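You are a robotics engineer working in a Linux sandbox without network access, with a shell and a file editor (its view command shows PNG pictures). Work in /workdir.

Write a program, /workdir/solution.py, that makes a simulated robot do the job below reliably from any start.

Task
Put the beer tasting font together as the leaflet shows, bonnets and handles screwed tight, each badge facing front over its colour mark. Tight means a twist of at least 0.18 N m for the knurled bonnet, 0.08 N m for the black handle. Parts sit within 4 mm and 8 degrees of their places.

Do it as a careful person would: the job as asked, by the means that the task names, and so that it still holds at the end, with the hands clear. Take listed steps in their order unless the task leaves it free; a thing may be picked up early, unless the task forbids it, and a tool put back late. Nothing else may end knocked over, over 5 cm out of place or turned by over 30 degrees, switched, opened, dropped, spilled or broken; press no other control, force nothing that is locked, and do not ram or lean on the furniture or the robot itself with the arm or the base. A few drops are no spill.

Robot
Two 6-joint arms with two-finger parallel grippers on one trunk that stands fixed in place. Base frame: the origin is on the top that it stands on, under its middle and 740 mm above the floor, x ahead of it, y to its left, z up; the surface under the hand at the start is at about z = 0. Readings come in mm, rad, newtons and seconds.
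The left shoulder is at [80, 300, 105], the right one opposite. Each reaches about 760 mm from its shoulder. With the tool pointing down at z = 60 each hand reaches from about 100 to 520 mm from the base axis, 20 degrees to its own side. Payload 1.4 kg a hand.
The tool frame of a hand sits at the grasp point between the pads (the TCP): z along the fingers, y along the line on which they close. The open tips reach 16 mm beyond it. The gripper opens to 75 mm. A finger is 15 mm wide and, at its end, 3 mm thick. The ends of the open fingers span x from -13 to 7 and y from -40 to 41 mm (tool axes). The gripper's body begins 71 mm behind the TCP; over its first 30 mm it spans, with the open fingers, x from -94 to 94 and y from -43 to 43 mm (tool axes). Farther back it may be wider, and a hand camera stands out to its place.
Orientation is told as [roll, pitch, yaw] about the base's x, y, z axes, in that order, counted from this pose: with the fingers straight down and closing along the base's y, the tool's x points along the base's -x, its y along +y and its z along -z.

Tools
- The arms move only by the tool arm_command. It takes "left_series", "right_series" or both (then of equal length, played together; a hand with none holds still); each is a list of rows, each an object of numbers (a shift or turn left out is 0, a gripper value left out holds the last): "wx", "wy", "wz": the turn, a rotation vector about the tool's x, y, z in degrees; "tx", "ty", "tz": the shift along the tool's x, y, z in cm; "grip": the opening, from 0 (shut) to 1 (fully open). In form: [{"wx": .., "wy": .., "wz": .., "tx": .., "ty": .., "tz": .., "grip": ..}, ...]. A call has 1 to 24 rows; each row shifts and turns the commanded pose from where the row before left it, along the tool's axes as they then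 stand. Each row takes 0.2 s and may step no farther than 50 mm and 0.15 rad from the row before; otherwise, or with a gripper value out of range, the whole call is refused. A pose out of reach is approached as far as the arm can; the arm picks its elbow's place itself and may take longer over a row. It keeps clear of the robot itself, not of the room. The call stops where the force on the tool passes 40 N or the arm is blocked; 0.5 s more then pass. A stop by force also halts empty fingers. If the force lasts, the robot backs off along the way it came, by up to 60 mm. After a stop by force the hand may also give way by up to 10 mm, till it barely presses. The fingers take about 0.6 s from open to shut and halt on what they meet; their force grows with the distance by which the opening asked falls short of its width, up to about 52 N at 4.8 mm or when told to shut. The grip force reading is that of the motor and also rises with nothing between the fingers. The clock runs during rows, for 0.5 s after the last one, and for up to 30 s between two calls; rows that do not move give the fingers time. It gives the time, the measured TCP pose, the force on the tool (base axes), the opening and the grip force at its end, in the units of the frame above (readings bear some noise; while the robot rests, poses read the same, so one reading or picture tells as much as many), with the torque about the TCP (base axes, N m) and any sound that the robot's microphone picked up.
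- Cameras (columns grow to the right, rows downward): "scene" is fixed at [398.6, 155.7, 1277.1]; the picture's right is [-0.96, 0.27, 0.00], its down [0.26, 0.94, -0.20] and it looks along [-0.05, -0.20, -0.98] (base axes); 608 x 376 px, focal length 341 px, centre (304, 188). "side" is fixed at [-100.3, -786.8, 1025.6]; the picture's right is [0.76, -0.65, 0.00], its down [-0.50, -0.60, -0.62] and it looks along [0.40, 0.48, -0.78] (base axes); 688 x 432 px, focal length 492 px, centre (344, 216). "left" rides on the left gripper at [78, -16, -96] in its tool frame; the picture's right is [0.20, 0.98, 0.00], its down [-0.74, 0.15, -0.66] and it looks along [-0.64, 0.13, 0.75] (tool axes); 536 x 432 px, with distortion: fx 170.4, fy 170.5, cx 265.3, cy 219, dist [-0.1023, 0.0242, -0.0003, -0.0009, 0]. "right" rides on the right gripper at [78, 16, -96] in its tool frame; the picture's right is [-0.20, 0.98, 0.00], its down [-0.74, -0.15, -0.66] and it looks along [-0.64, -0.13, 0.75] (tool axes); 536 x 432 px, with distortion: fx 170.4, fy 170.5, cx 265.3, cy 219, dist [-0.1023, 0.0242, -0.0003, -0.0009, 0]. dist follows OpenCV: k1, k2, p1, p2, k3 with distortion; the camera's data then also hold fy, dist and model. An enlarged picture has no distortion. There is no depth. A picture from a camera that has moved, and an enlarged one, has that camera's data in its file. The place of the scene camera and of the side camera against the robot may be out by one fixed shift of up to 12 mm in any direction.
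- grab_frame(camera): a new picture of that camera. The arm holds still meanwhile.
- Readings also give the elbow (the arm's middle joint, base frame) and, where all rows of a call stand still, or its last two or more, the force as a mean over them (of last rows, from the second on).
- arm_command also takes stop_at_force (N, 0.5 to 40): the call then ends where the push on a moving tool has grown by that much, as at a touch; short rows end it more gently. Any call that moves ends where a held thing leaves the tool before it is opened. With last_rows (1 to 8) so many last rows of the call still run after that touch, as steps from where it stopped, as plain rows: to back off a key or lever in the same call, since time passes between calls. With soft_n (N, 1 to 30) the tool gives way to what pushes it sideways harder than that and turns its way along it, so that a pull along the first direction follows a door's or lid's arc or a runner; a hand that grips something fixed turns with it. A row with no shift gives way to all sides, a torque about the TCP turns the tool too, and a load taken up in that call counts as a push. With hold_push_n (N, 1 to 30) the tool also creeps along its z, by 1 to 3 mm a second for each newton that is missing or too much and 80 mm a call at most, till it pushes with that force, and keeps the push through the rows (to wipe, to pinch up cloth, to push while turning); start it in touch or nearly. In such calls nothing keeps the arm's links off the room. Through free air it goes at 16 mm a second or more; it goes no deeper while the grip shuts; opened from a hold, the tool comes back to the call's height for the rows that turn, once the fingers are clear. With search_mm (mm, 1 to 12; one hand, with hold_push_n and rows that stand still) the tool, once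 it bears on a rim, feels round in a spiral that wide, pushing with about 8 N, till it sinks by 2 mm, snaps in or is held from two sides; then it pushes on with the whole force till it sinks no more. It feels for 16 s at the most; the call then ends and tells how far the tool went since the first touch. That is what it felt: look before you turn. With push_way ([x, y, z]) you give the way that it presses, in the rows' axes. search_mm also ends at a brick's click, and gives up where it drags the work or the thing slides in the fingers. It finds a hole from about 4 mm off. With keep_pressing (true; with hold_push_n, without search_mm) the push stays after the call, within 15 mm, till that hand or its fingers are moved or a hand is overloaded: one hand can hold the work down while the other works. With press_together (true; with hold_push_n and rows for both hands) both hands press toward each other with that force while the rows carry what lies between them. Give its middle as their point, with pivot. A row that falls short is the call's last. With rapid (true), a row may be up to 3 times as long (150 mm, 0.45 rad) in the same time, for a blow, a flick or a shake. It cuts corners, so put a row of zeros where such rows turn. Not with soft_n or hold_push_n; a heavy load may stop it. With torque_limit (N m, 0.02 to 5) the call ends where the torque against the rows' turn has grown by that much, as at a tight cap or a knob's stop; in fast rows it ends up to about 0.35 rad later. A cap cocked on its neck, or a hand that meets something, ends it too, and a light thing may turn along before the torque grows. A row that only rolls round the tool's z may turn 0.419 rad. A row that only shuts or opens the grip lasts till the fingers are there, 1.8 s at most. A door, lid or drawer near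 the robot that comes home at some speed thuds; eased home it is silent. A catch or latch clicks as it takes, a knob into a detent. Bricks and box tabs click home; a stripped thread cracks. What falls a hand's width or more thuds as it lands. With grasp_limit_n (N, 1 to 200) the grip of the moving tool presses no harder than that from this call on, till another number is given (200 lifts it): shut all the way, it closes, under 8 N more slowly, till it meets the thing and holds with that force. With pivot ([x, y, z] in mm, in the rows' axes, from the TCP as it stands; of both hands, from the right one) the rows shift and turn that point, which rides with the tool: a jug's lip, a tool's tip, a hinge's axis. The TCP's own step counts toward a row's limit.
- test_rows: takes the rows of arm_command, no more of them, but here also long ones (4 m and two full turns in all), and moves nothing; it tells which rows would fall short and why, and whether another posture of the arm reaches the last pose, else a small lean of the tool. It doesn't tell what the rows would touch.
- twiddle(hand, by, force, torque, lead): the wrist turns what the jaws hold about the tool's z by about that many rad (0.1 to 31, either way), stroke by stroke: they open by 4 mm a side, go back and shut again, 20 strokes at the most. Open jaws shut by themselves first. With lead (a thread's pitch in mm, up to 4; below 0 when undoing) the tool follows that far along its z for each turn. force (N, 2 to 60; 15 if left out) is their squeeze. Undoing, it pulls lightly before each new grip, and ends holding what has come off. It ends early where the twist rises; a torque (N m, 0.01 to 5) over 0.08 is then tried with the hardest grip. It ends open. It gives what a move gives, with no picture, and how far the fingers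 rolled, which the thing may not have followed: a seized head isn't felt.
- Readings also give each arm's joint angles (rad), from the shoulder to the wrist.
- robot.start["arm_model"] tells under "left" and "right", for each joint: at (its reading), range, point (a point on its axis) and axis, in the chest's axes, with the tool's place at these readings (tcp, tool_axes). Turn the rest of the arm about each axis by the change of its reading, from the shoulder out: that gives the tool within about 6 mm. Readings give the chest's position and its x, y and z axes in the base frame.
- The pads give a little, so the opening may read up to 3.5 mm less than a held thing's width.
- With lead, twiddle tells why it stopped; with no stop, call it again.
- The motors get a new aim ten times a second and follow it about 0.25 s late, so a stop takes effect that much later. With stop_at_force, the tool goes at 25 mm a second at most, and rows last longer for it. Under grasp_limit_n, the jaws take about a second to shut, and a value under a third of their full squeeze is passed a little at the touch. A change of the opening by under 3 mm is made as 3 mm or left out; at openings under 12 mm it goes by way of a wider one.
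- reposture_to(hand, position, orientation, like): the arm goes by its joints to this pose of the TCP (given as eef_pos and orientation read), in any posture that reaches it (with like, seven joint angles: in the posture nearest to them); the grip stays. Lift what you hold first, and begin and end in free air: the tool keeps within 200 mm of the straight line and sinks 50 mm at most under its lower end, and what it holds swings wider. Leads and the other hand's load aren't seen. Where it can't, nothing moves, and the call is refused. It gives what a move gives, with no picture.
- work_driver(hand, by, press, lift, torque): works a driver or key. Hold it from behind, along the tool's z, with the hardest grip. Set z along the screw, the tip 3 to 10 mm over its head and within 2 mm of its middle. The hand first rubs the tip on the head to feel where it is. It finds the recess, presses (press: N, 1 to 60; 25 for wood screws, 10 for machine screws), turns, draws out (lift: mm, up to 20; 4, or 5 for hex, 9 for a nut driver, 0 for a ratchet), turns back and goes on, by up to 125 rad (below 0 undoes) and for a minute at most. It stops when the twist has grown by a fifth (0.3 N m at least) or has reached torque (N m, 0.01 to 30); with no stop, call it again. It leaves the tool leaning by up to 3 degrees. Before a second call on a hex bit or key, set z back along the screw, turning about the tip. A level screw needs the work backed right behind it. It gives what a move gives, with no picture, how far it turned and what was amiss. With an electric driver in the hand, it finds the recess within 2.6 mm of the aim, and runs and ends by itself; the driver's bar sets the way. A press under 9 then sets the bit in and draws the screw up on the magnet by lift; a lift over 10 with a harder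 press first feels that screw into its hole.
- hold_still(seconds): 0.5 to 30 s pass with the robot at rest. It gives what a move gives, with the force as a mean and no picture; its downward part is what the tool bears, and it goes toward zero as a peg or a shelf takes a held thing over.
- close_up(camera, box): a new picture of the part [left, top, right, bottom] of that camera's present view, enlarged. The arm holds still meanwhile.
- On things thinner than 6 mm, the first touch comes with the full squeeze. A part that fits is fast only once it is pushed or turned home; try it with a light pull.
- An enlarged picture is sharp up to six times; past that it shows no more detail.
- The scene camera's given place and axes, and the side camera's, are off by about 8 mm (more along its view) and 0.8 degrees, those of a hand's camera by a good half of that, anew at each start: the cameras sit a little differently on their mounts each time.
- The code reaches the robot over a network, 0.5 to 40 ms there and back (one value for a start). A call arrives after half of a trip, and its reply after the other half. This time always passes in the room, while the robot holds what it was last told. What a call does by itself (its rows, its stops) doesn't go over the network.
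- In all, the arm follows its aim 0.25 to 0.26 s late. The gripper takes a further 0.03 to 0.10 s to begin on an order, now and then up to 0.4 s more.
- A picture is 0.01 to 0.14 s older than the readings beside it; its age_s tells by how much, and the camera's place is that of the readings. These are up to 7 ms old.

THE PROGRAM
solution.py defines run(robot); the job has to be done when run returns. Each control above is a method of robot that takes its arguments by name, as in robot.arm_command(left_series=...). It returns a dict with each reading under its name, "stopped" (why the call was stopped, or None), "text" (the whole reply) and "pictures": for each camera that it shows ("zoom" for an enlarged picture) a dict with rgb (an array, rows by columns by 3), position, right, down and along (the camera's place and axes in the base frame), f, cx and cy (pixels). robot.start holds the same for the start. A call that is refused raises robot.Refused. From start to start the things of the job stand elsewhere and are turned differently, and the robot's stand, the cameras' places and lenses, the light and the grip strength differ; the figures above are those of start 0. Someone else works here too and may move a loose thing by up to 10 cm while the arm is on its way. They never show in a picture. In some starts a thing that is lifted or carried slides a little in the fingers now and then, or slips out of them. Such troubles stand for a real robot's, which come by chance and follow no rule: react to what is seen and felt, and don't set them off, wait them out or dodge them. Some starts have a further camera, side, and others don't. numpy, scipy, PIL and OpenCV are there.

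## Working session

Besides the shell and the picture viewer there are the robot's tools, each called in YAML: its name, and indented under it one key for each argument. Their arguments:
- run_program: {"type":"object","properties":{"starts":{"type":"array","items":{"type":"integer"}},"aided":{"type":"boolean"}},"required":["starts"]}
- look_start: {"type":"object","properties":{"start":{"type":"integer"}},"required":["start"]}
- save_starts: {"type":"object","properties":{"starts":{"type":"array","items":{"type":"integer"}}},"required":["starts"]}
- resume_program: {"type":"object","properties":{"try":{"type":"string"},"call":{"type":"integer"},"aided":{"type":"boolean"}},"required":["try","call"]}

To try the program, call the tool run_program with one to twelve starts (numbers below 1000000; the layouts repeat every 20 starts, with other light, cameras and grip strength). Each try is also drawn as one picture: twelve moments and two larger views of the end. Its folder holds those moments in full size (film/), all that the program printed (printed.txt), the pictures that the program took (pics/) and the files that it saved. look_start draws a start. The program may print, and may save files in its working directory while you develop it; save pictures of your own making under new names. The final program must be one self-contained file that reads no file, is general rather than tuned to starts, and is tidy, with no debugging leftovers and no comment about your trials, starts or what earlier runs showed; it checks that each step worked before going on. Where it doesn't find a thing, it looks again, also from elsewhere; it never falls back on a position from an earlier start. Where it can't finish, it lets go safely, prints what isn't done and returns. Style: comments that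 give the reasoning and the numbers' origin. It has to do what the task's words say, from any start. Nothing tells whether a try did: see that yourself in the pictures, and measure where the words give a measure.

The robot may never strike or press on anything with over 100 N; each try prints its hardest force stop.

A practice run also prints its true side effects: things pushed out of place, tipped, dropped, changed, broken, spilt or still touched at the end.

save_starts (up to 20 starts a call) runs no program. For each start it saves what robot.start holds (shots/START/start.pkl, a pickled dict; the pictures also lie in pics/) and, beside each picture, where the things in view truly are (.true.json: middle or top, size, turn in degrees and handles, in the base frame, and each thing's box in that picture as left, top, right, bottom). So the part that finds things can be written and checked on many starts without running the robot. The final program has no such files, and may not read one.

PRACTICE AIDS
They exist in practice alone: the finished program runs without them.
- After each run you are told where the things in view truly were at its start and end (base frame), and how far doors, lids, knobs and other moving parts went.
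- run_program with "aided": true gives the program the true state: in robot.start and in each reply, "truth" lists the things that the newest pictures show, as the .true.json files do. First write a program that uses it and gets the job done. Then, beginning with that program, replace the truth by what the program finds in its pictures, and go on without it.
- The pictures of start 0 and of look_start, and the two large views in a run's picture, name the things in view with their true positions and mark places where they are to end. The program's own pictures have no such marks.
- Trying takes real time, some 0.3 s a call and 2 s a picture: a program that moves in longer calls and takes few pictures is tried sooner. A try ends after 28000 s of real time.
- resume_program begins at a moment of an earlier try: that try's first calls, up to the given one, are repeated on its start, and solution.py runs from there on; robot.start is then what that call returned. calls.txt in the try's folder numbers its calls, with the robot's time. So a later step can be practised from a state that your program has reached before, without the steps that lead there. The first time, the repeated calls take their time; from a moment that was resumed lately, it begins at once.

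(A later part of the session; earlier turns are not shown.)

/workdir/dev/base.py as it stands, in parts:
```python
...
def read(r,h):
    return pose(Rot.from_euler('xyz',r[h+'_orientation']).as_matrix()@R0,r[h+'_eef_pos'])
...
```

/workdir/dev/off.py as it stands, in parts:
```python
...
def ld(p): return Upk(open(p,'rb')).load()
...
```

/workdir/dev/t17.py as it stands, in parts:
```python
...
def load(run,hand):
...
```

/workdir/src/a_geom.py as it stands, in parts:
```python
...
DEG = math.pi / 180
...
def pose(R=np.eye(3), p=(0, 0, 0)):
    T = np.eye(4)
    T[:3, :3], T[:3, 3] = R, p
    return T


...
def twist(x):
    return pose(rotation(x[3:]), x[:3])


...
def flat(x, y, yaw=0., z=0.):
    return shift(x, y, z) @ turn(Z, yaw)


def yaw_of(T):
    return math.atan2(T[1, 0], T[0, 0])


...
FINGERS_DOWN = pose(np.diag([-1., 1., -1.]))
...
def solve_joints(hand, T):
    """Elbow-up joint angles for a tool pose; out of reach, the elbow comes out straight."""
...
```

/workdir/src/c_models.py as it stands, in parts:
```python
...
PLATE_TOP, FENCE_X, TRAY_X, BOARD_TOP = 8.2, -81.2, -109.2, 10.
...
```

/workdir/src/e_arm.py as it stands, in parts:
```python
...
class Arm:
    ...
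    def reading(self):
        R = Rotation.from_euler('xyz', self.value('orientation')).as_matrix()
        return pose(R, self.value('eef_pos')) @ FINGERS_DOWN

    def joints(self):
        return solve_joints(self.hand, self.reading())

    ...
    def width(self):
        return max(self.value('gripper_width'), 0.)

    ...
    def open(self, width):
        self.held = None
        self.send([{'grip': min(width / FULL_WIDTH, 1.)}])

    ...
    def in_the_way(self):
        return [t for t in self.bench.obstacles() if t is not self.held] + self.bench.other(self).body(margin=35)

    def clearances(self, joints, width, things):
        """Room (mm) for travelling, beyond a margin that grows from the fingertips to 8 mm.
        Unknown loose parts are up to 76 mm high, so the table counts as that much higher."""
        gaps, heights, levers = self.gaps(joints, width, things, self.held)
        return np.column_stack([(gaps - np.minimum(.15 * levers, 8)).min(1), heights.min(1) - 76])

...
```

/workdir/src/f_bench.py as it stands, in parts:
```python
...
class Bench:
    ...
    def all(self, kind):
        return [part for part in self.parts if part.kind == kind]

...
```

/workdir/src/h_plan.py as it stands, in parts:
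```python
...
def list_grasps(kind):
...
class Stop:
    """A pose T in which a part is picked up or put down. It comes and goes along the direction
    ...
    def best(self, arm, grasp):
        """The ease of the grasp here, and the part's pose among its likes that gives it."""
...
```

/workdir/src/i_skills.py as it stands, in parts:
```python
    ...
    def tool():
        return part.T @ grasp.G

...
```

run_program:
  starts: [4,5,6,7,8,9,10,13,14,15,17,18]
  aided: true

```text
start 4: the program ran to its end; ended at 481 s after 373 calls; force stops 0; side effects: none; picture: runs/037_start4/film.png
truly, at the start (base frame, mm): ball pin middle [342.0, 102.0, 43.0], turned -98.0 degrees; nylon washer middle [348.0, 146.0, 21.0], turned -98.0 degrees; yellow beer badge middle [328.0, -421.0, 48.0], turned -89.0 degrees; ball pin middle [416.0, 92.0, 43.0], turned -98.0 degrees; nylon washer middle [422.0, 136.0, 21.0], turned -98.0 degrees; blue beer badge middle [403.0, -420.0, 48.0], turned -89.0 degrees; ball pin middle [491.0, 82.0, 43.0], turned -98.0 degrees; nylon washer middle [497.0, 126.0, 21.0], turned -98.0 degrees; red beer badge middle [253.0, -422.0, 48.0], turned -89.0 degrees; narrow drip tray middle [264.0, 306.0, 11.0], turned 180.0 degrees; drip grid middle [401.0, -526.0, 7.0], turned 172.0 degrees; knurled bonnet middle [354.0, 190.0, 18.0], turned -98.0 degrees; black handle middle [265.0, -314.0, 12.0], turned 82.0 degrees; knurled bonnet middle [428.0, 180.0, 18.0], turned -98.0 degrees; black handle middle [315.0, -336.0, 21.0], turned -92.0 degrees; knurled bonnet middle [503.0, 170.0, 18.0], turned -98.0 degrees
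truly, at the end (base frame, mm): ball pin middle [342.0, 102.0, 43.0], turned -98.0 degrees; nylon washer middle [348.0, 146.0, 21.0], turned -98.0 degrees; yellow beer badge middle [328.0, -421.0, 48.0], turned -89.0 degrees; ball pin middle [416.0, 92.0, 43.0], turned -98.0 degrees; nylon washer middle [422.0, 136.0, 21.0], turned -98.0 degrees; blue beer badge middle [403.0, -420.0, 48.0], turned -89.0 degrees; ball pin middle [491.0, 82.0, 43.0], turned -98.0 degrees; nylon washer middle [497.0, 126.0, 21.0], turned -98.0 degrees; red beer badge middle [253.0, -422.0, 48.0], turned -89.0 degrees; narrow drip tray middle [336.0, -149.0, 19.0], turned 90.0 degrees; drip grid middle [337.0, -148.0, 31.0], turned -90.0 degrees; knurled bonnet middle [354.0, 190.0, 18.0], turned -98.0 degrees; black handle middle [265.0, -314.0, 12.0], turned 82.0 degrees; knurled bonnet middle [428.0, 180.0, 18.0], turned -98.0 degrees; black handle middle [315.0, -336.0, 21.0], turned -92.0 degrees; knurled bonnet middle [503.0, 170.0, 18.0], turned -98.0 degrees
The font is put together.

start 5: the program ran to its end; ended at 335 s after 235 calls; force stops 0; side effects: none; picture: runs/037_start5/film.png
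truly, at the start (base frame, mm): ball pin middle [308.0, 48.0, 43.0], turned -91.0 degrees; nylon washer middle [309.0, 93.0, 21.0], turned -91.0 degrees; yellow beer badge middle [380.0, -428.0, 48.0], turned -90.0 degrees; ball pin middle [383.0, 47.0, 43.0], turned -91.0 degrees; nylon washer middle [384.0, 92.0, 21.0], turned -91.0 degrees; blue beer badge middle [455.0, -428.0, 48.0], turned -90.0 degrees; ball pin middle [458.0, 45.0, 43.0], turned -91.0 degrees; nylon washer middle [459.0, 90.0, 21.0], turned -91.0 degrees; red beer badge middle [305.0, -428.0, 48.0], turned -90.0 degrees; narrow drip tray middle [303.0, 310.0, 11.0], turned 59.0 degrees; drip grid middle [342.0, -616.0, 7.0], turned 131.0 degrees; knurled bonnet middle [310.0, 137.0, 18.0], turned -91.0 degrees; black handle middle [291.0, -371.0, 22.0], turned -69.0 degrees; knurled bonnet middle [385.0, 136.0, 18.0], turned -91.0 degrees; black handle middle [380.0, -355.0, 48.0], turned -90.0 degrees; knurled bonnet middle [460.0, 134.0, 18.0], turned -91.0 degrees
truly, at the end (base frame, mm): ball pin middle [320.0, 69.0, 43.0], turned -79.0 degrees; nylon washer middle [320.0, 110.0, 21.0], turned -94.0 degrees; yellow beer badge middle [380.0, -428.0, 48.0], turned -90.0 degrees; ball pin middle [391.0, 60.0, 43.0], turned -94.0 degrees; nylon washer middle [394.0, 104.0, 21.0], turned -94.0 degrees; blue beer badge middle [455.0, -428.0, 48.0], turned -90.0 degrees; ball pin middle [466.0, 54.0, 43.0], turned -94.0 degrees; nylon washer middle [469.0, 99.0, 21.0], turned -95.0 degrees; red beer badge middle [305.0, -428.0, 48.0], turned -90.0 degrees; narrow drip tray middle [335.0, -152.0, 24.0], turned -90.0 degrees; drip grid middle [317.0, -75.0, 36.0], turned -90.0 degrees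; knurled bonnet middle [323.0, 154.0, 18.0], turned -94.0 degrees; black handle middle [291.0, -371.0, 22.0], turned -69.0 degrees; knurled bonnet middle [398.0, 149.0, 18.0], turned -94.0 degrees; black handle middle [380.0, -355.0, 48.0], turned -90.0 degrees; knurled bonnet middle [473.0, 143.0, 18.0], turned -95.0 degrees
Stopped, as no arm can bring the grid to its place. Not done: the grid

start 6: the program ran to its end; ended at 138 s after 82 calls; force stops 0; side effects: none; picture: runs/037_start6/film.png
truly, at the start (base frame, mm): ball pin middle [268.0, 95.0, 43.0], turned -87.0 degrees; yellow beer badge middle [312.0, -374.0, 48.0], turned -93.0 degrees; ball pin middle [342.0, 99.0, 43.0], turned -87.0 degrees; nylon washer middle [340.0, 144.0, 21.0], turned -87.0 degrees; blue beer badge middle [386.0, -377.0, 48.0], turned -93.0 degrees; ball pin middle [417.0, 103.0, 43.0], turned -87.0 degrees; nylon washer middle [415.0, 148.0, 21.0], turned -87.0 degrees; red beer badge middle [237.0, -370.0, 48.0], turned -93.0 degrees; narrow drip tray middle [266.0, 360.0, 11.0], turned 37.0 degrees; drip grid middle [265.0, -467.0, 7.0], turned 180.0 degrees; knurled bonnet middle [263.0, 184.0, 18.0], turned -87.0 degrees; black handle middle [240.0, -297.0, 48.0], turned -93.0 degrees; knurled bonnet middle [338.0, 188.0, 18.0], turned -87.0 degrees; black handle middle [296.0, -293.0, 21.0], turned -143.0 degrees; knurled bonnet middle [413.0, 192.0, 18.0], turned -87.0 degrees; black handle middle [390.0, -304.0, 48.0], turned -93.0 degrees
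truly, at the end (base frame, mm): ball pin middle [268.0, 95.0, 43.0], turned -87.0 degrees; nylon washer middle [265.0, 140.0, 21.0], turned -87.0 degrees; yellow beer badge middle [312.0, -374.0, 48.0], turned -93.0 degrees; ball pin middle [342.0, 99.0, 43.0], turned -87.0 degrees; nylon washer middle [340.0, 144.0, 21.0], turned -87.0 degrees; blue beer badge middle [386.0, -377.0, 48.0], turned -93.0 degrees; ball pin middle [417.0, 103.0, 43.0], turned -87.0 degrees; nylon washer middle [415.0, 148.0, 21.0], turned -87.0 degrees; red beer badge middle [237.0, -370.0, 48.0], turned -93.0 degrees; narrow drip tray middle [266.0, 360.0, 11.0], turned 37.0 degrees; drip grid middle [265.0, -467.0, 7.0], turned 180.0 degrees; knurled bonnet middle [263.0, 184.0, 18.0], turned -87.0 degrees; black handle middle [240.0, -297.0, 48.0], turned -93.0 degrees; knurled bonnet middle [338.0, 188.0, 18.0], turned -87.0 degrees; black handle middle [296.0, -293.0, 21.0], turned -143.0 degrees; knurled bonnet middle [413.0, 192.0, 18.0], turned -87.0 degrees
Stopped, as no arm can bring the tray to its place. Not done: the tray, the grid

start 7: the program ran to its end; ended at 328 s after 227 calls; force stops 0; side effects: none; picture: runs/037_start7/film.png
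truly, at the start (base frame, mm): ball pin middle [257.0, 115.0, 43.0], turned -97.0 degrees; nylon washer middle [262.0, 160.0, 21.0], turned -97.0 degrees; yellow beer badge middle [329.0, -371.0, 48.0], turned -95.0 degrees; ball pin middle [331.0, 106.0, 43.0], turned -97.0 degrees; nylon washer middle [337.0, 151.0, 21.0], turned -97.0 degrees; blue beer badge middle [404.0, -378.0, 48.0], turned -95.0 degrees; ball pin middle [406.0, 97.0, 43.0], turned -97.0 degrees; nylon washer middle [411.0, 141.0, 21.0], turned -97.0 degrees; red beer badge middle [254.0, -364.0, 48.0], turned -95.0 degrees; narrow drip tray middle [324.0, 298.0, 11.0], turned 7.0 degrees; drip grid middle [391.0, -616.0, 7.0], turned -98.0 degrees; knurled bonnet middle [268.0, 203.0, 18.0], turned -97.0 degrees; black handle middle [204.0, -289.0, 12.0], turned -28.0 degrees; knurled bonnet middle [342.0, 194.0, 18.0], turned -97.0 degrees; black handle middle [336.0, -298.0, 48.0], turned -95.0 degrees; knurled bonnet middle [417.0, 185.0, 18.0], turned -97.0 degrees
truly, at the end (base frame, mm): ball pin middle [257.0, 115.0, 43.0], turned -97.0 degrees; nylon washer middle [262.0, 160.0, 21.0], turned -97.0 degrees; yellow beer badge middle [329.0, -371.0, 48.0], turned -95.0 degrees; ball pin middle [331.0, 106.0, 43.0], turned -97.0 degrees; nylon washer middle [337.0, 151.0, 21.0], turned -97.0 degrees; blue beer badge middle [404.0, -378.0, 48.0], turned -95.0 degrees; ball pin middle [406.0, 97.0, 43.0], turned -97.0 degrees; nylon washer middle [411.0, 141.0, 21.0], turned -97.0 degrees; red beer badge middle [254.0, -364.0, 48.0], turned -95.0 degrees; narrow drip tray middle [286.0, -99.0, 19.0], turned -90.0 degrees; drip grid middle [287.0, -100.0, 31.0], turned 90.0 degrees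; knurled bonnet middle [268.0, 203.0, 18.0], turned -97.0 degrees; black handle middle [204.0, -289.0, 12.0], turned -28.0 degrees; knurled bonnet middle [342.0, 194.0, 18.0], turned -97.0 degrees; black handle middle [336.0, -298.0, 48.0], turned -95.0 degrees; knurled bonnet middle [417.0, 185.0, 18.0], turned -97.0 degrees
The font is put together.

start 8: the program ran to its end; ended at 552 s after 424 calls; force stops 2, the hardest at 46 N; side effects: wj grid is still touched; picture: runs/037_start8/film.png
truly, at the start (base frame, mm): ball pin middle [255.0, 157.0, 43.0], turned -81.0 degrees; nylon washer middle [248.0, 201.0, 21.0], turned -81.0 degrees; yellow beer badge middle [408.0, -317.0, 48.0], turned -89.0 degrees; ball pin middle [329.0, 169.0, 43.0], turned -81.0 degrees; nylon washer middle [322.0, 213.0, 21.0], turned -81.0 degrees; blue beer badge middle [483.0, -316.0, 48.0], turned -89.0 degrees; ball pin middle [403.0, 181.0, 43.0], turned -81.0 degrees; nylon washer middle [396.0, 225.0, 21.0], turned -81.0 degrees; red beer badge middle [333.0, -318.0, 48.0], turned -89.0 degrees; narrow drip tray middle [271.0, 387.0, 11.0], turned 16.0 degrees; drip grid middle [361.0, -504.0, 7.0], turned 151.0 degrees; knurled bonnet middle [241.0, 245.0, 18.0], turned -81.0 degrees; black handle middle [333.0, -245.0, 48.0], turned -89.0 degrees; knurled bonnet middle [315.0, 257.0, 18.0], turned -81.0 degrees; black handle middle [425.0, -247.0, 22.0], turned -116.0 degrees; knurled bonnet middle [378.0, 270.0, 18.0], turned -114.0 degrees
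truly, at the end (base frame, mm): ball pin middle [261.0, 185.0, 43.0], turned -63.0 degrees; nylon washer middle [248.0, 230.0, 21.0], turned -78.0 degrees; yellow beer badge middle [408.0, -317.0, 48.0], turned -89.0 degrees; ball pin middle [333.0, 207.0, 43.0], turned -62.0 degrees; nylon washer middle [321.0, 246.0, 21.0], turned -78.0 degrees; blue beer badge middle [483.0, -316.0, 48.0], turned -89.0 degrees; ball pin middle [404.0, 219.0, 43.0], turned -78.0 degrees; nylon washer middle [394.0, 263.0, 21.0], turned -78.0 degrees; red beer badge middle [333.0, -318.0, 48.0], turned -89.0 degrees; narrow drip tray middle [336.0, -50.0, 19.0], turned -90.0 degrees; drip grid middle [19.0, -470.0, 260.0], turned 74.0 degrees; knurled bonnet middle [238.0, 273.0, 18.0], turned -78.0 degrees; black handle middle [333.0, -245.0, 48.0], turned -89.0 degrees; knurled bonnet middle [312.0, 290.0, 18.0], turned -78.0 degrees; black handle middle [425.0, -247.0, 22.0], turned -116.0 degrees; knurled bonnet middle [374.0, 306.0, 18.0], turned -111.0 degrees
Stopped, as the right arm is stopped on its way. Not done: the grid

start 9: the program ran to its end; ended at 347 s after 239 calls; force stops 0; side effects: none; picture: runs/037_start9/film.png
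truly, at the start (base frame, mm): ball pin middle [274.0, 59.0, 43.0], turned -91.0 degrees; nylon washer middle [275.0, 104.0, 21.0], turned -91.0 degrees; yellow beer badge middle [437.0, -447.0, 48.0], turned -91.0 degrees; ball pin middle [349.0, 57.0, 43.0], turned -91.0 degrees; nylon washer middle [350.0, 102.0, 21.0], turned -91.0 degrees; blue beer badge middle [512.0, -448.0, 48.0], turned -91.0 degrees; ball pin middle [424.0, 56.0, 43.0], turned -91.0 degrees; nylon washer middle [425.0, 101.0, 21.0], turned -91.0 degrees; red beer badge middle [362.0, -446.0, 48.0], turned -91.0 degrees; narrow drip tray middle [359.0, 349.0, 11.0], turned 8.0 degrees; drip grid middle [232.0, -554.0, 7.0], turned -169.0 degrees; knurled bonnet middle [276.0, 148.0, 18.0], turned -91.0 degrees; black handle middle [363.0, -373.0, 48.0], turned -91.0 degrees; knurled bonnet middle [351.0, 146.0, 18.0], turned -91.0 degrees; black handle middle [438.0, -374.0, 48.0], turned -91.0 degrees; knurled bonnet middle [444.0, 161.0, 18.0], turned 19.0 degrees
truly, at the end (base frame, mm): ball pin middle [274.0, 59.0, 43.0], turned -91.0 degrees; nylon washer middle [275.0, 104.0, 21.0], turned -91.0 degrees; yellow beer badge middle [437.0, -447.0, 48.0], turned -91.0 degrees; ball pin middle [349.0, 57.0, 43.0], turned -91.0 degrees; nylon washer middle [350.0, 102.0, 21.0], turned -91.0 degrees; blue beer badge middle [512.0, -448.0, 48.0], turned -91.0 degrees; ball pin middle [424.0, 56.0, 43.0], turned -91.0 degrees; nylon washer middle [425.0, 101.0, 21.0], turned -91.0 degrees; red beer badge middle [362.0, -446.0, 48.0], turned -91.0 degrees; narrow drip tray middle [336.0, -149.0, 19.0], turned -90.0 degrees; drip grid middle [337.0, -148.0, 31.0], turned -90.0 degrees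; knurled bonnet middle [276.0, 148.0, 18.0], turned -91.0 degrees; black handle middle [363.0, -373.0, 48.0], turned -91.0 degrees; knurled bonnet middle [351.0, 146.0, 18.0], turned -91.0 degrees; black handle middle [438.0, -374.0, 48.0], turned -91.0 degrees; knurled bonnet middle [444.0, 161.0, 18.0], turned 19.0 degrees
The font is put together.

start 10: the program ran to its end; ended at 381 s after 250 calls; force stops 0; side effects: none; picture: runs/037_start10/film.png
truly, at the start (base frame, mm): ball pin middle [301.0, 118.0, 43.0], turned -88.0 degrees; nylon washer middle [300.0, 163.0, 21.0], turned -88.0 degrees; yellow beer badge middle [316.0, -378.0, 48.0], turned -89.0 degrees; ball pin middle [376.0, 121.0, 43.0], turned -88.0 degrees; nylon washer middle [375.0, 166.0, 21.0], turned -88.0 degrees; blue beer badge middle [391.0, -377.0, 48.0], turned -89.0 degrees; ball pin middle [451.0, 123.0, 43.0], turned -88.0 degrees; nylon washer middle [450.0, 168.0, 21.0], turned -88.0 degrees; red beer badge middle [241.0, -379.0, 48.0], turned -89.0 degrees; narrow drip tray middle [318.0, 346.0, 11.0], turned 169.0 degrees; drip grid middle [360.0, -538.0, 7.0], turned 176.0 degrees; knurled bonnet middle [299.0, 207.0, 18.0], turned -88.0 degrees; black handle middle [240.0, -306.0, 48.0], turned -89.0 degrees; knurled bonnet middle [358.0, 227.0, 18.0], turned 3.0 degrees; black handle middle [315.0, -305.0, 48.0], turned -89.0 degrees; knurled bonnet middle [448.0, 212.0, 18.0], turned -88.0 degrees
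truly, at the end (base frame, mm): ball pin middle [301.0, 118.0, 43.0], turned -88.0 degrees; nylon washer middle [300.0, 163.0, 21.0], turned -88.0 degrees; yellow beer badge middle [316.0, -378.0, 48.0], turned -89.0 degrees; ball pin middle [376.0, 121.0, 43.0], turned -88.0 degrees; nylon washer middle [375.0, 166.0, 21.0], turned -88.0 degrees; blue beer badge middle [391.0, -377.0, 48.0], turned -89.0 degrees; ball pin middle [451.0, 123.0, 43.0], turned -88.0 degrees; nylon washer middle [450.0, 168.0, 21.0], turned -88.0 degrees; red beer badge middle [241.0, -379.0, 48.0], turned -89.0 degrees; narrow drip tray middle [286.0, -99.0, 19.0], turned 90.0 degrees; drip grid middle [287.0, -100.0, 31.0], turned -90.0 degrees; knurled bonnet middle [299.0, 207.0, 18.0], turned -88.0 degrees; black handle middle [240.0, -306.0, 48.0], turned -89.0 degrees; knurled bonnet middle [358.0, 227.0, 18.0], turned 3.0 degrees; black handle middle [315.0, -305.0, 48.0], turned -89.0 degrees; knurled bonnet middle [448.0, 212.0, 18.0], turned -88.0 degrees
The font is put together.

start 13: the program ran to its end; ended at 474 s after 333 calls; force stops 0; side effects: none; picture: runs/037_start13/film.png
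truly, at the start (base frame, mm): ball pin middle [188.0, 182.0, 43.0], turned -101.0 degrees; nylon washer middle [197.0, 226.0, 21.0], turned -101.0 degrees; yellow beer badge middle [388.0, -327.0, 48.0], turned -94.0 degrees; ball pin middle [262.0, 167.0, 43.0], turned -101.0 degrees; nylon washer middle [271.0, 211.0, 21.0], turned -101.0 degrees; blue beer badge middle [463.0, -333.0, 48.0], turned -94.0 degrees; ball pin middle [335.0, 152.0, 43.0], turned -101.0 degrees; nylon washer middle [344.0, 197.0, 21.0], turned -101.0 degrees; red beer badge middle [314.0, -322.0, 48.0], turned -94.0 degrees; narrow drip tray middle [265.0, 435.0, 11.0], turned -21.0 degrees; drip grid middle [384.0, -499.0, 7.0], turned -177.0 degrees; knurled bonnet middle [206.0, 269.0, 18.0], turned -101.0 degrees; black handle middle [319.0, -249.0, 48.0], turned -94.0 degrees; knurled bonnet middle [279.0, 255.0, 18.0], turned -101.0 degrees; black handle middle [384.0, -221.0, 12.0], turned 85.0 degrees; knurled bonnet middle [353.0, 240.0, 18.0], turned -101.0 degrees
truly, at the end (base frame, mm): ball pin middle [188.0, 182.0, 43.0], turned -101.0 degrees; yellow beer badge middle [388.0, -327.0, 48.0], turned -94.0 degrees; ball pin middle [259.0, 167.0, 43.0], turned -102.0 degrees; nylon washer middle [271.0, 211.0, 21.0], turned -101.0 degrees; blue beer badge middle [463.0, -333.0, 48.0], turned -94.0 degrees; ball pin middle [337.0, 150.0, 43.0], turned -101.0 degrees; nylon washer middle [344.0, 197.0, 21.0], turned -101.0 degrees; red beer badge middle [314.0, -322.0, 48.0], turned -94.0 degrees; narrow drip tray middle [336.0, -49.0, 19.0], turned -90.0 degrees; drip grid middle [337.0, -50.0, 31.0], turned -90.0 degrees; knurled bonnet middle [206.0, 269.0, 18.0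], turned -101.0 degrees; black handle middle [319.0, -249.0, 48.0], turned -94.0 degrees; knurled bonnet middle [279.0, 255.0, 18.0], turned -101.0 degrees; black handle middle [384.0, -221.0, 12.0], turned 85.0 degrees; knurled bonnet middle [353.0, 240.0, 18.0], turned -101.0 degrees; black handle middle [469.0, -260.0, 48.0], turned -94.0 degrees
The font is put together.

start 14: the program ran to its end; ended at 550 s after 392 calls; force stops 0; side effects: none; picture: runs/037_start14/film.png
truly, at the start (base frame, mm): ball pin middle [338.0, 43.0, 43.0], turned -90.0 degrees; nylon washer middle [338.0, 88.0, 21.0], turned -90.0 degrees; yellow beer badge middle [401.0, -417.0, 48.0], turned -90.0 degrees; ball pin middle [413.0, 43.0, 43.0], turned -90.0 degrees; nylon washer middle [413.0, 88.0, 21.0], turned -90.0 degrees; blue beer badge middle [476.0, -418.0, 48.0], turned -90.0 degrees; ball pin middle [488.0, 43.0, 43.0], turned -90.0 degrees; nylon washer middle [488.0, 88.0, 21.0], turned -90.0 degrees; red beer badge middle [326.0, -417.0, 48.0], turned -90.0 degrees; narrow drip tray middle [406.0, 352.0, 11.0], turned 41.0 degrees; drip grid middle [371.0, -605.0, 7.0], turned -170.0 degrees; knurled bonnet middle [338.0, 132.0, 18.0], turned -90.0 degrees; black handle middle [219.0, -381.0, 12.0], turned -158.0 degrees; knurled bonnet middle [413.0, 132.0, 18.0], turned -90.0 degrees; black handle middle [401.0, -344.0, 48.0], turned -90.0 degrees; knurled bonnet middle [488.0, 132.0, 18.0], turned -90.0 degrees
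truly, at the end (base frame, mm): ball pin middle [341.0, 45.0, 43.0], turned -95.0 degrees; nylon washer middle [338.0, 88.0, 21.0], turned -90.0 degrees; yellow beer badge middle [401.0, -417.0, 48.0], turned -90.0 degrees; ball pin middle [414.0, 43.0, 43.0], turned -90.0 degrees; nylon washer middle [413.0, 88.0, 21.0], turned -90.0 degrees; blue beer badge middle [476.0, -418.0, 48.0], turned -90.0 degrees; ball pin middle [489.0, 43.0, 43.0], turned -90.0 degrees; nylon washer middle [488.0, 88.0, 21.0], turned -90.0 degrees; red beer badge middle [326.0, -417.0, 48.0], turned -90.0 degrees; narrow drip tray middle [335.0, -149.0, 19.0], turned -90.0 degrees; drip grid middle [313.0, -30.0, 29.0], turned -74.0 degrees; knurled bonnet middle [338.0, 132.0, 18.0], turned -90.0 degrees; black handle middle [219.0, -381.0, 12.0], turned -158.0 degrees; knurled bonnet middle [413.0, 132.0, 18.0], turned -90.0 degrees; black handle middle [401.0, -344.0, 48.0], turned -90.0 degrees; knurled bonnet middle [488.0, 132.0, 18.0], turned -90.0 degrees
Stopped, as no arm can bring the grid to its place. Not done: the grid

start 15: the program ran to its end; ended at 620 s after 469 calls; force stops 0; side effects: none; picture: runs/037_start15/film.png
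truly, at the start (base frame, mm): ball pin middle [305.0, 194.0, 43.0], turned -88.0 degrees; nylon washer middle [303.0, 239.0, 21.0], turned -88.0 degrees; yellow beer badge middle [380.0, -278.0, 48.0], turned -90.0 degrees; ball pin middle [380.0, 196.0, 43.0], turned -88.0 degrees; nylon washer middle [378.0, 241.0, 21.0], turned -88.0 degrees; blue beer badge middle [455.0, -278.0, 48.0], turned -90.0 degrees; ball pin middle [455.0, 199.0, 43.0], turned -88.0 degrees; nylon washer middle [453.0, 244.0, 21.0], turned -88.0 degrees; red beer badge middle [305.0, -278.0, 48.0], turned -90.0 degrees; narrow drip tray middle [405.0, 455.0, 11.0], turned -148.0 degrees; drip grid middle [375.0, -438.0, 7.0], turned 149.0 degrees; knurled bonnet middle [302.0, 283.0, 18.0], turned -88.0 degrees; black handle middle [305.0, -205.0, 48.0], turned -90.0 degrees; knurled bonnet middle [377.0, 285.0, 18.0], turned -88.0 degrees; black handle middle [362.0, -183.0, 22.0], turned 47.0 degrees; knurled bonnet middle [452.0, 288.0, 18.0], turned -88.0 degrees
truly, at the end (base frame, mm): ball pin middle [307.0, 194.0, 43.0], turned -88.0 degrees; nylon washer middle [303.0, 239.0, 21.0], turned -88.0 degrees; yellow beer badge middle [380.0, -278.0, 48.0], turned -90.0 degrees; ball pin middle [380.0, 196.0, 43.0], turned -88.0 degrees; nylon washer middle [378.0, 241.0, 21.0], turned -88.0 degrees; blue beer badge middle [455.0, -278.0, 48.0], turned -90.0 degrees; ball pin middle [455.0, 199.0, 43.0], turned -88.0 degrees; nylon washer middle [453.0, 244.0, 21.0], turned -88.0 degrees; red beer badge middle [305.0, -278.0, 48.0], turned -90.0 degrees; narrow drip tray middle [335.0, -6.0, 24.0], turned 90.0 degrees; drip grid middle [321.0, 2.0, 42.0], turned -92.0 degrees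; knurled bonnet middle [302.0, 283.0, 18.0], turned -88.0 degrees; black handle middle [305.0, -205.0, 48.0], turned -90.0 degrees; knurled bonnet middle [377.0, 285.0, 18.0], turned -88.0 degrees; black handle middle [362.0, -183.0, 22.0], turned 47.0 degrees; knurled bonnet middle [452.0, 288.0, 18.0], turned -88.0 degrees
Stopped, as no arm can bring the grid to its place. Not done: the grid

start 17: the program ran to its end; ended at 558 s after 442 calls; force stops 3, the hardest at 46 N; side effects: none; picture: runs/037_start17/film.png
truly, at the start (base frame, mm): ball pin middle [284.0, 46.0, 43.0], turned -91.0 degrees; nylon washer middle [285.0, 91.0, 21.0], turned -91.0 degrees; yellow beer badge middle [345.0, -420.0, 48.0], turned -88.0 degrees; ball pin middle [359.0, 45.0, 43.0], turned -91.0 degrees; nylon washer middle [360.0, 90.0, 21.0], turned -91.0 degrees; blue beer badge middle [420.0, -418.0, 48.0], turned -88.0 degrees; ball pin middle [434.0, 44.0, 43.0], turned -91.0 degrees; nylon washer middle [435.0, 89.0, 21.0], turned -91.0 degrees; red beer badge middle [270.0, -422.0, 48.0], turned -88.0 degrees; narrow drip tray middle [259.0, 275.0, 11.0], turned 168.0 degrees; drip grid middle [284.0, -538.0, 7.0], turned 2.0 degrees; knurled bonnet middle [286.0, 151.0, 18.0], turned -53.0 degrees; black handle middle [284.0, -339.0, 22.0], turned -138.0 degrees; knurled bonnet middle [360.0, 134.0, 18.0], turned -91.0 degrees; black handle middle [345.0, -327.0, 21.0], turned -149.0 degrees; knurled bonnet middle [435.0, 133.0, 18.0], turned -91.0 degrees
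truly, at the end (base frame, mm): ball pin middle [284.0, 46.0, 43.0], turned -91.0 degrees; nylon washer middle [285.0, 91.0, 21.0], turned -91.0 degrees; yellow beer badge middle [345.0, -420.0, 48.0], turned -88.0 degrees; ball pin middle [359.0, 45.0, 43.0], turned -91.0 degrees; nylon washer middle [360.0, 90.0, 21.0], turned -91.0 degrees; blue beer badge middle [420.0, -418.0, 48.0], turned -88.0 degrees; ball pin middle [434.0, 44.0, 43.0], turned -91.0 degrees; nylon washer middle [435.0, 89.0, 21.0], turned -91.0 degrees; red beer badge middle [270.0, -422.0, 48.0], turned -88.0 degrees; narrow drip tray middle [335.0, -149.0, 19.0], turned 90.0 degrees; drip grid middle [335.0, -150.0, 31.0], turned 90.0 degrees; knurled bonnet middle [286.0, 151.0, 18.0], turned -53.0 degrees; black handle middle [284.0, -339.0, 22.0], turned -138.0 degrees; knurled bonnet middle [360.0, 134.0, 18.0], turned -91.0 degrees; black handle middle [345.0, -327.0, 21.0], turned -149.0 degrees; knurled bonnet middle [435.0, 133.0, 18.0], turned -91.0 degrees
Stopped, as no arm can bring the grid to its place. Not done: the grid

start 18: the program ran to its end; ended at 354 s after 242 calls; force stops 0; side effects: none; picture: runs/037_start18/film.png
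truly, at the start (base frame, mm): ball pin middle [161.0, 152.0, 43.0], turned -105.0 degrees; nylon washer middle [173.0, 196.0, 21.0], turned -105.0 degrees; yellow beer badge middle [323.0, -388.0, 48.0], turned -92.0 degrees; ball pin middle [234.0, 133.0, 43.0], turned -105.0 degrees; nylon washer middle [245.0, 177.0, 21.0], turned -105.0 degrees; blue beer badge middle [398.0, -391.0, 48.0], turned -92.0 degrees; ball pin middle [306.0, 114.0, 43.0], turned -105.0 degrees; nylon washer middle [318.0, 158.0, 21.0], turned -105.0 degrees; red beer badge middle [248.0, -385.0, 48.0], turned -92.0 degrees; narrow drip tray middle [276.0, 374.0, 11.0], turned -172.0 degrees; drip grid middle [272.0, -523.0, 7.0], turned -10.0 degrees; knurled bonnet middle [184.0, 238.0, 18.0], turned -105.0 degrees; black handle middle [251.0, -312.0, 48.0], turned -92.0 degrees; knurled bonnet middle [271.0, 219.0, 18.0], turned 157.0 degrees; black handle middle [339.0, -299.0, 21.0], turned 48.0 degrees; knurled bonnet middle [329.0, 200.0, 18.0], turned -105.0 degrees
truly, at the end (base frame, mm): ball pin middle [161.0, 152.0, 43.0], turned -105.0 degrees; nylon washer middle [173.0, 196.0, 21.0], turned -105.0 degrees; yellow beer badge middle [323.0, -388.0, 48.0], turned -92.0 degrees; ball pin middle [234.0, 133.0, 43.0], turned -105.0 degrees; nylon washer middle [245.0, 177.0, 21.0], turned -105.0 degrees; blue beer badge middle [398.0, -391.0, 48.0], turned -92.0 degrees; ball pin middle [306.0, 114.0, 43.0], turned -105.0 degrees; nylon washer middle [318.0, 158.0, 21.0], turned -105.0 degrees; red beer badge middle [248.0, -385.0, 48.0], turned -92.0 degrees; narrow drip tray middle [236.0, -101.0, 19.0], turned 90.0 degrees; drip grid middle [237.0, -101.0, 31.0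], turned 90.0 degrees; knurled bonnet middle [184.0, 238.0, 18.0], turned -105.0 degrees; black handle middle [251.0, -312.0, 48.0], turned -92.0 degrees; knurled bonnet middle [271.0, 219.0, 18.0], turned 157.0 degrees; black handle middle [339.0, -299.0, 21.0], turned 48.0 degrees; knurled bonnet middle [329.0, 200.0, 18.0], turned -105.0 degrees
The font is put together.
```

```bash
cd /workdir; for s in 5 8 15; do echo "== $s"; ./lg 037_start$s 70 500 -q | grep -v "truth\|^\[[0-9]*\]  \|found\|missing" | sed 's/#[0-9]*\(fon\|boa\)[^ ]* \?//g' | cut -c1-330; done
```

```text
== 5
 #24han.10/6
[81] ('yellow', 'blue', 'red') font [453.69 -131.58] ck81
[81] carry tray left final 0.22 [3.5 -26.7 25.1 0. 2.9 0. ] #34tra.61/119^4 #35tra.49/97 #36tra.68/124^8
[108] slid tray -11 0.3
[117] second look 0.16 #52tra.29/93
[138] second look 0.5 #54tra.28/87 #56tra.37/97
[142] slid tray -4 0.53
[163] carry grid right final 0.88 [-39.3 0. 23.9 0. 2.7 0. ] #70gri.76/276^4 #74gri.50/216
[193] slid grid -100 0.84
[197] slid grid 100 0.1 #82gri.38/149^2
[205] second look 0.51
[207] slid grid -76 0.71
[210] second look 0.53 #90gri.26/54 r3.5 r3.3 #92gri.50/176^4
[231] slid grid 100 0.59 #94gri.71/148^21
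[233] <run_path>.Failed: no arm can bring the grid to its place ck233 ck235
== 8
 #25han.05/9
[86] ('yellow', 'blue', 'red') font [441.86 -43.05] ck86
[86] carry tray left final 0.23 [5.6 -26.7 24.5 0. 3.1 0. ] #38tra.79/200^4 #42tra.38/66 #43tra.77/131^5 #45tra.46/60
[116] slid tray 101 0.55
[119] second look 0.48 #49tra.13/48 #51tra.34/46 #52tra.36/48
[127] slid tray -102 0.26 #58tra.47/72^2 r13.3 r13.3 r13.3
[145] TROUBLE the tray does not go in
[148] TROUBLE the left arm is stopped on its way
[151] TROUBLE the left arm is stopped on its way #64tra.31/44 #66tra.48/2 #72tra.35/53 #74tra.47/1
[186] TROUBLE the tray does not go in #76tra.49/92^2 #77tra.60/92^4
[202] carry tray left final 0.23 [5.6 -26.7 24.5 0. 3.1 0. ]
[233] second look 0.51 #90tra.50/119 #94tra.48/60
[246] second look 0.44 #98tra.47/109 r10.9 r3.6 #100tra.49/129
[282] carry grid right final 0.82 [27. 0. 22.5 0. 3.1 0. ] #112gri.86/248^4 #115gri.72/305^4
[301] stopped stopped in row 4 (right hand): the held thing left the tool; the commanded pose is now the measured one
[301] TROUBLE the grid slipped out of the fingers
[312] carry grid right final 0.82 [27. 0. 22.5 0. 3.1 0. ] #121gri.52/202^7 #123gri.53/206^4 #125gri.00/0
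[339] slid grid -100 0.54 #127gri.49/96 #129gri.12/2
[351] second look 0.57 #131gri.55/124^12 #133gri.00/0
[353] slid grid -100 0.63 r15.9 r15.9 r15.9 r15.9 r15.9 r15.9 r15.9 r16.0 r16.0 r16.1 r15.8 r15.8
[373] TROUBLE the grid does not go in 
[377] slid grid 60 0.43 #140gri.38/95^19 #142gri.40/58^14 #144gri.34/53 #145gri.51/62^37 #147gri.32/74
[388] slid grid -84 0.53 r46.2 r46.2 r46.1 r46.3 r46.3 r46.3 r46.2 r46.2 r46.2 r46.2 r46.2 r46.2
[408] TROUBLE the grid does not go in
[411] TROUBLE the right arm is stopped on its way
[418] TROUBLE the right arm is stopped on its way
[418] <run_path>.Failed: the right arm is stopped on its way ck418
[421] stopped stopped in row 10 (right hand): the force on the tool passed its limit at 44 N (the readings are from after the stop); the commanded pose is now the measured one
[422] stopped stopped in row 6 (right hand): the force on the tool passed its limit at 46 N (the readings are from after the stop); the commanded pose is now the measured one ck424
== 15

[100] ('yellow', 'blue', 'red') font [451.68 -11.47] ck100
[100] carry tray left final 0.23 [5.6 -26.7 24.5 0. 3.1 0. ] #40tra.75/168^7
[134] slid tray -3 0.42 #52tra.50/112
[138] second look 0.6 #60tra.35/73 r8.7 r9.0 r5.7
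[157] TROUBLE the tray does not go in #68tra.42/99 #70tra.41/68^2 #71tra.51/84^9 #73tra.49/22 #75tra.25/29 #77tra.13/27^2 r18.2 r17.7 r13.0
[189] TROUBLE the tray does not go in #79tra.35/62 #80tra.38/67^3 #84tra.41/49^2 #86tra.22/48^2 #88tra.36/60 #89tra.60/99^9 #91tra.30/12 #95tra.25/56^2 r19.8 r19.7 r19.6
[220] TROUBLE the tray does not go in #96tra.14/26 #97tra.29/63^4 #99tra.48/18 #101tra.35/66^2 #103tra.30/7 #104tra.12/20 #105tra.35/62^4 #109tra.20/34 #111tra.12/3 r19.5 r19.7 r19.6
[254] TROUBLE the tray does not go in
[268] carry tray left final 0.23 [5.6 -26.7 24.5 0. 3.1 0. ] #113tra.80/183^4 #115tra.68/142^5 #123tra.31/24 #125tra.15/35^2 #127tra.39/63 #128tra.45/60^3
[320] slid tray -44 0.52 #134tra.20/32
[326] stopped stopped in row 7 (left hand): the arm was blocked; the commanded pose is now the measured one
[329] stopped stopped in row 14 (left hand): the arm was blocked; the commanded pose is now the measured one r31.1 r32.4
[332] stopped stopped in row 13 (left hand): the arm was blocked; the commanded pose is now the measured one r27.8
[334] stopped stopped in row 8 (left hand): the arm was blocked; the commanded pose is now the measured one
[334] TROUBLE the tray does not go in
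[337] second look 0.37
[338] slid tray 42 0.39 #142tra.46/118 
[355] second look 0.52 #150tra.41/92 r5.4 r5.0 r4.8 #152tra.38/102^2
[375] slid tray -10 0.79
[396] carry grid right final 0.75 [27. 0. 22.5 0. 3.1 0. ] #165gri.74/278^4 #167gri.68/304^4 #168gri.51/205^8 #170gri.61/245^4
[423] slid grid -4 0.78
[427] second look 0.57 
[434] second look 0.39 r4.5 r4.1 r4.4 r4.2 r4.3 r3.3
[466] slid grid 92 0.79
[467] <run_path>.Failed: no arm can bring the grid to its place ck467 ck469
```

```bash
cd /workdir; for s in 17 14; do echo "== $s"; ./lg 037_start$s 170 500 -q | grep -v "^\[[0-9]*\]  [a-z]*[ (]*[^t]\{0,3\}$\|found\|missing\|narrow" | sed 's/#[0-9]*\(fon\|boa\)[^ ]* \?//g; s/(the readings.*one//' | cut -c1-230|tail -22; done; cat > /tmp/t.py <<'E'
exec(open('dev/rep.py').read())
b=ld('runs/037_start6/ck82.pkl');t=b.all('tray')[0];print(b.font.T[:2,3],t.T[:2,3],yaw_of(t.T)/DEG)
s=Stop(t,t.T,16)
for x in (-141.5,-150,-163):
  e=Stop(t,b.font.T@flat(x,0,math.pi/2,PLATE_TOP),10)
  for a in b.arms.values(): print(x,a.hand,np.array([e.best(a,g)[0] for g in list_grasps('tray')]))
print(np.array([s.best(b.arms['left'],g)[0] for g in list_grasps('tray')]))
E
python /tmp/t.py
```

```text
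== 17
[292] slid tray -10 0.66
[295] slid tray 3 0.47
[300] second look 0.5
[302] slid tray 12 0.78
[305] second look 0.52 #129tra.28/66 r14.1 r9.8 r9.3
[316] TROUBLE the tray does not go in
[319] second look 0.31
[320] slid tray -12 0.55
[324] second look 0.59 #137tra.48/105 #141tra.41/44 #145tra.26/50 r3.0 r3.6 r2.1
[359]  truth drip grid [284.0, -538.0, 7.0] yaw 2.0 tilt 0 [0.0, 14.0] c1.1
[374]  truth drip grid [284.0, -538.0, 7.0] yaw 2.0 tilt 0 [0.0, 14.0] c1.2 ck374
[374] carry grid right final 0.79 [27. 0. 22.5 0. 3.1 0. ] #167gri.04/0 #169gri.70/145^7 
[414] second look 0.48 #175gri.00/0 #179gri.57/60^4
[434]  truth drip grid [335.0, -150.0, 31.0] yaw 90.0 tilt 0 [24.0, 38.0] c1.0
[438] stopped stopped in row 17 (left hand): the force on the tool passed its limit at 42 N 
[439] stopped stopped in row 5 (left hand): the force on the tool passed its limit at 46 N 
[440] stopped stopped in row 5 (left hand): the force on the tool passed its limit at 46 N 
[440] TROUBLE the left arm is stopped on its way
[440]  steps[0][1](bench)
[440]  bring(bench, Stop(grid, leaning, 10, leaning[:3, 2]), done)
[440]  carry = next_carry(bench, goal)
[440] <run_path>.Failed: no arm can bring the grid to its place ck440 ck442
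== 14
[211] carry tray left final 0.2 [1.1 -26.7 25.4 0. 2.8 0. ] #61tra.19/47^2
[215] TROUBLE the tray is not where it was #62tra.18/51^2 #63tra.45/95^4
[228] carry tray left final 0.2 [1.1 -26.7 25.4 0. 2.8 0. ] #64tra.17/41
[232] TROUBLE the tray is not where it was #65tra.16/45^2 #66tra.44/100^3
[245] carry tray left final 0.2 [1.1 -26.7 25.4 0. 2.8 0. ]
[249] slid tray -45 0.62 #67tra.66/121^4
[252] slid tray -76 0.63
[255] slid tray 75 0.18 #70tra.49/109
[272] slid tray -2 0.67 #79tra.34/76 #87tra.46/105 r10.3 r10.9 r6.5
[309]  truth drip grid [371.0, -605.0, 7.0] yaw -170.0 tilt 0 [0.0, 14.0] c1.1
[324]  truth drip grid [371.0, -605.0, 7.0] yaw -170.0 tilt 0 [0.0, 14.0] c0.8 ck324
[324] carry grid right final 0.92 [-39.3 0. 23.9 0. 2.7 0. ] #101gri.82/300^4
[352] slid grid -100 0.66
[356] slid grid 100 0.43 #113gri.48/166
[364] second look 0.55
[366] slid grid -100 0.76 #119gri.61/131^12 #121gri.31/62 #123gri.37/131^4
[388] slid grid 76 0.57
[390]  truth drip grid [313.0, -30.0, 29.0] yaw -74.0 tilt 13 [0.0, 57.0] c76.0
[390]  steps[0][1](bench)
[390]  bring(bench, Stop(grid, leaning, 10, leaning[:3, 2]), done)
[390]  carry = next_carry(bench, goal)
[390] <run_path>.Failed: no arm can bring the grid to its place ck390 ck392
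[ 401.38 -112.39] [ 412.28 -252.12] 90.15390293190481
-141.5 left [-1.   -1.   -1.   -1.   -1.   -1.   -1.   -1.    0.24  0.22  0.2   0.13  0.13  0.26  0.27  0.21]
-141.5 right [ 0.23  0.22  0.2   0.13  0.13  0.26  0.26  0.2  -1.   -1.   -1.   -1.   -1.   -1.   -1.   -1.  ]
-150 left [-1.   -1.   -1.   -1.   -1.   -1.   -1.   -1.    0.91  0.98  0.94  0.79  0.5   0.98  0.98  0.89]
-150 right [ 0.97  0.96  0.92  0.77  0.79  0.96  0.96  0.86 -1.   -1.   -1.   -1.   -1.   -1.   -1.   -1.  ]
-163 left [-1.   -1.   -1.   -1.   -1.   -1.   -1.   -1.    0.98  0.98  0.98  0.97  0.63  0.98  0.98  0.97]
-163 right [ 0.97  0.96  0.96  0.94  0.97  0.97  0.96  0.95 -1.   -1.   -1.   -1.   -1.   -1.   -1.   -1.  ]
[-1. -1. -1. -1. -1. -1. -1. -1. -1. -1. -1. -1. -1. -1. -1. -1.]
```

```bash
cd /workdir; ./lg 037_start6 0 12 | head -3; python - <<'E'
import glob
from PIL import Image
def g(r,n,z=0):
    i=Image.open(glob.glob(f'runs/{r}/fits/{n:03d}_*.jpg')[0])
    if i.width>700: i=i.crop((i.width-536,0,i.width,i.height) if z else (0,0,536,i.height))
    return i.resize((402,324))
o=lambda f:Image.open(f).resize((402,324))
P=sorted(glob.glob('runs/037_start6/pics/*'))
P=[p for p in P if p.endswith('png') and '000_' not in p]
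ims=[o(P[1]),o(P[5]),g('037_start14',61),g('037_start14',63),g('037_start14',67),g('037_start14',69)]+[o(f) for f in sorted(glob.glob('runs/037_start17/film/*'))[-3:-1]]
W=Image.new('RGB',(1608,648))
for k,i in enumerate(ims): W.paste(i,(k%4*402,k//4*324))
W.save('/tmp/a.png')
import pickle
for c in pickle.load(open('runs/037_start17/calls.pkl','rb'))[435:440]:
    r=c[3];print(c[0],c[1],[k for k in c[2]],r.get('left_eef_pos'),r.get('left_orientation'),r.get('left_force'),r.get('right_eef_pos'))
E
```

```text
 #1fon.76/328^19 #2fon.77/388^22 #3lea.52/93^92 #4lea.42/65^83 #5boa.85/316 #6boa.73/192 #7tra.40/46^3 #8gri.87/248^3
436 arm_command ['right_series'] [19.3, 493.3, 290.3] [0.001, -0.644, 1.737] [0.2, 0.1, 0.5] [13.2, -503.7, 292.7]
437 arm_command ['left_series'] [445.5, 332.0, 210.9] [0.031, -0.602, 0.752] [0.7, -0.1, 0.4] [13.0, -503.7, 292.8]
438 arm_command ['left_series'] [413.0, 8.0, 169.5] [0.368, -1.085, 0.066] [2.3, -0.9, 3.3] [13.0, -504.0, 292.9]
439 arm_command ['left_series'] [412.5, 9.1, 172.3] [0.408, -1.11, 0.047] [0.8, 3.4, -0.2] [12.7, -504.2, 292.9]
440 arm_command ['left_series'] [411.4, 9.9, 177.8] [0.483, -1.14, -0.021] [-0.3, 5.9, -0.4] [12.3, -504.3, 292.9]
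```

View /tmp/a.png

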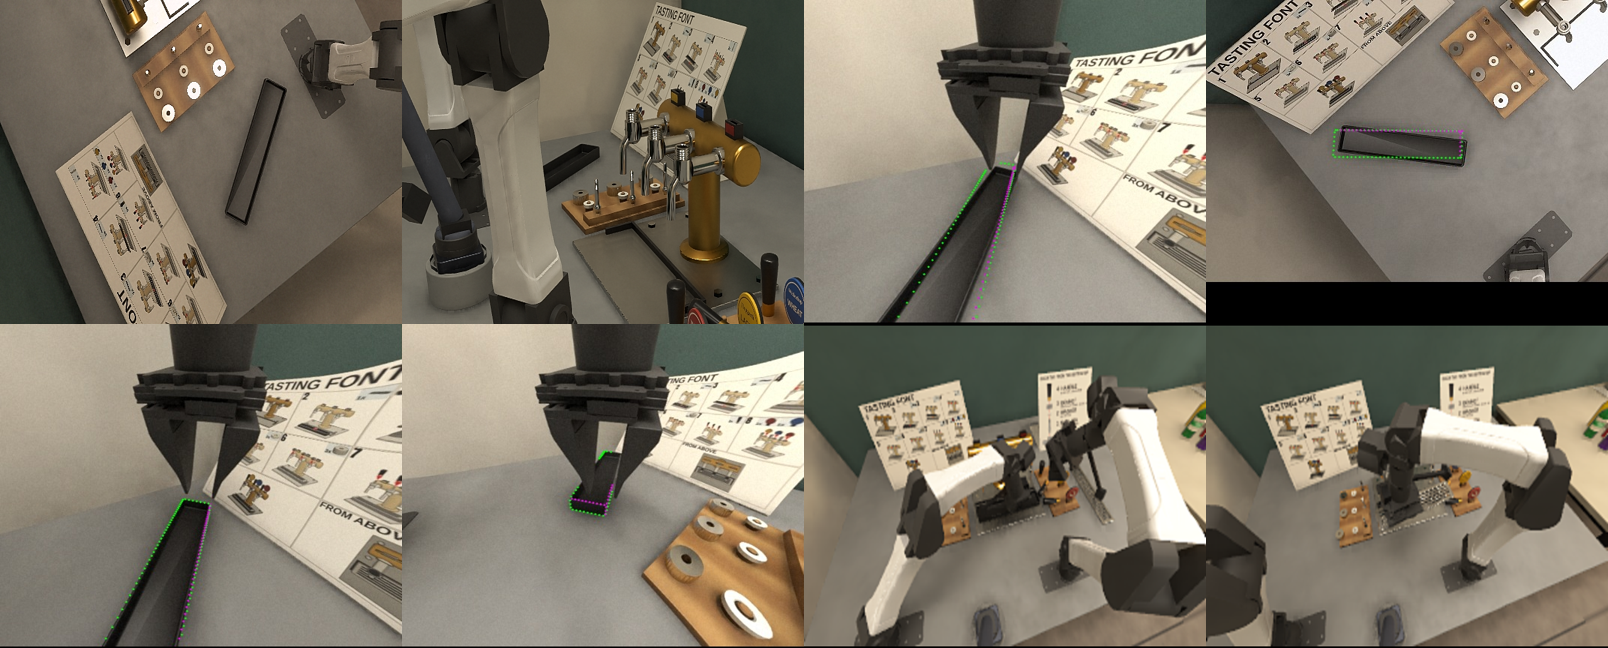

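```bash
cd /workdir; cat > /tmp/t.py <<'E'
exec(open('dev/rep.py').read())
b=ld('runs/037_start17/ck440.pkl');a=b.arms['left']
print(b.font.T[:3,3],a.tool()[:3,3],a.reading()[:3,3],a.clearances([a.joints()],a.width(),a.in_the_way()),a.posture.x[:12]*([1/DEG]*6+[1]*3+[1/DEG]*3))
C=pickle.load(open('runs/037_start17/calls.pkl','rb'))
r=C[436][3];T=pose(Rotation.from_euler('xyz',r['left_orientation']).as_matrix(),r['left_eef_pos'])@FINGERS_DOWN
for k,row in enumerate(C[437][2]['left_series']):
    T=T@twist([row['tx']*10,row['ty']*10,row['tz']*10,row['wx']*DEG,row['wy']*DEG,row['wz']*DEG]);q=solve_joints('left',T)
    if k>11: print(k+1,T[:3,3].round(),a.clearances([q],0,a.in_the_way())[0,0].round())
E
python /tmp/t.py; ./lg 037_start17 425 440 | cut -c1-300 | head -5
```

```text
[ 442.76 -142.94    0.  ] [414.26  19.88 176.27] [411.4   9.9 177.8] [[-19.41  24.44]] [-0.12 -0.46 -0.73  2.73 -0.57 -0.61  5.59  4.73 -4.3   0.03 -0.02 -0.19]
13 [365. -62. 124.] -16.0
14 [341. -88. 116.] -13.0
15 [ 315. -112.  108.] 6.0
16 [ 287. -134.  100.] -8.0
17 [ 256. -155.   92.] -38.0
 #180fon.73/246 #181gri.79/276 #182fon.81/197 #183gri.97/176 #184fon.78/299 #185gri.97/275
[434]  truth narrow drip tray [335.0, -149.0, 19.0] yaw 90.0 tilt 0 [8.0, 30.0]
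[434]  truth drip grid [335.0, -150.0, 31.0] yaw 90.0 tilt 0 [24.0, 38.0] c1.0
[438] stopped stopped in row 17 (left hand): the force on the tool passed its limit at 42 N (the readings are from after the stop); the commanded pose is now the measured one
[439] stopped stopped in row 5 (left hand): the force on the tool passed its limit at 46 N (the readings are from after the stop); the commanded pose is now the measured one
```

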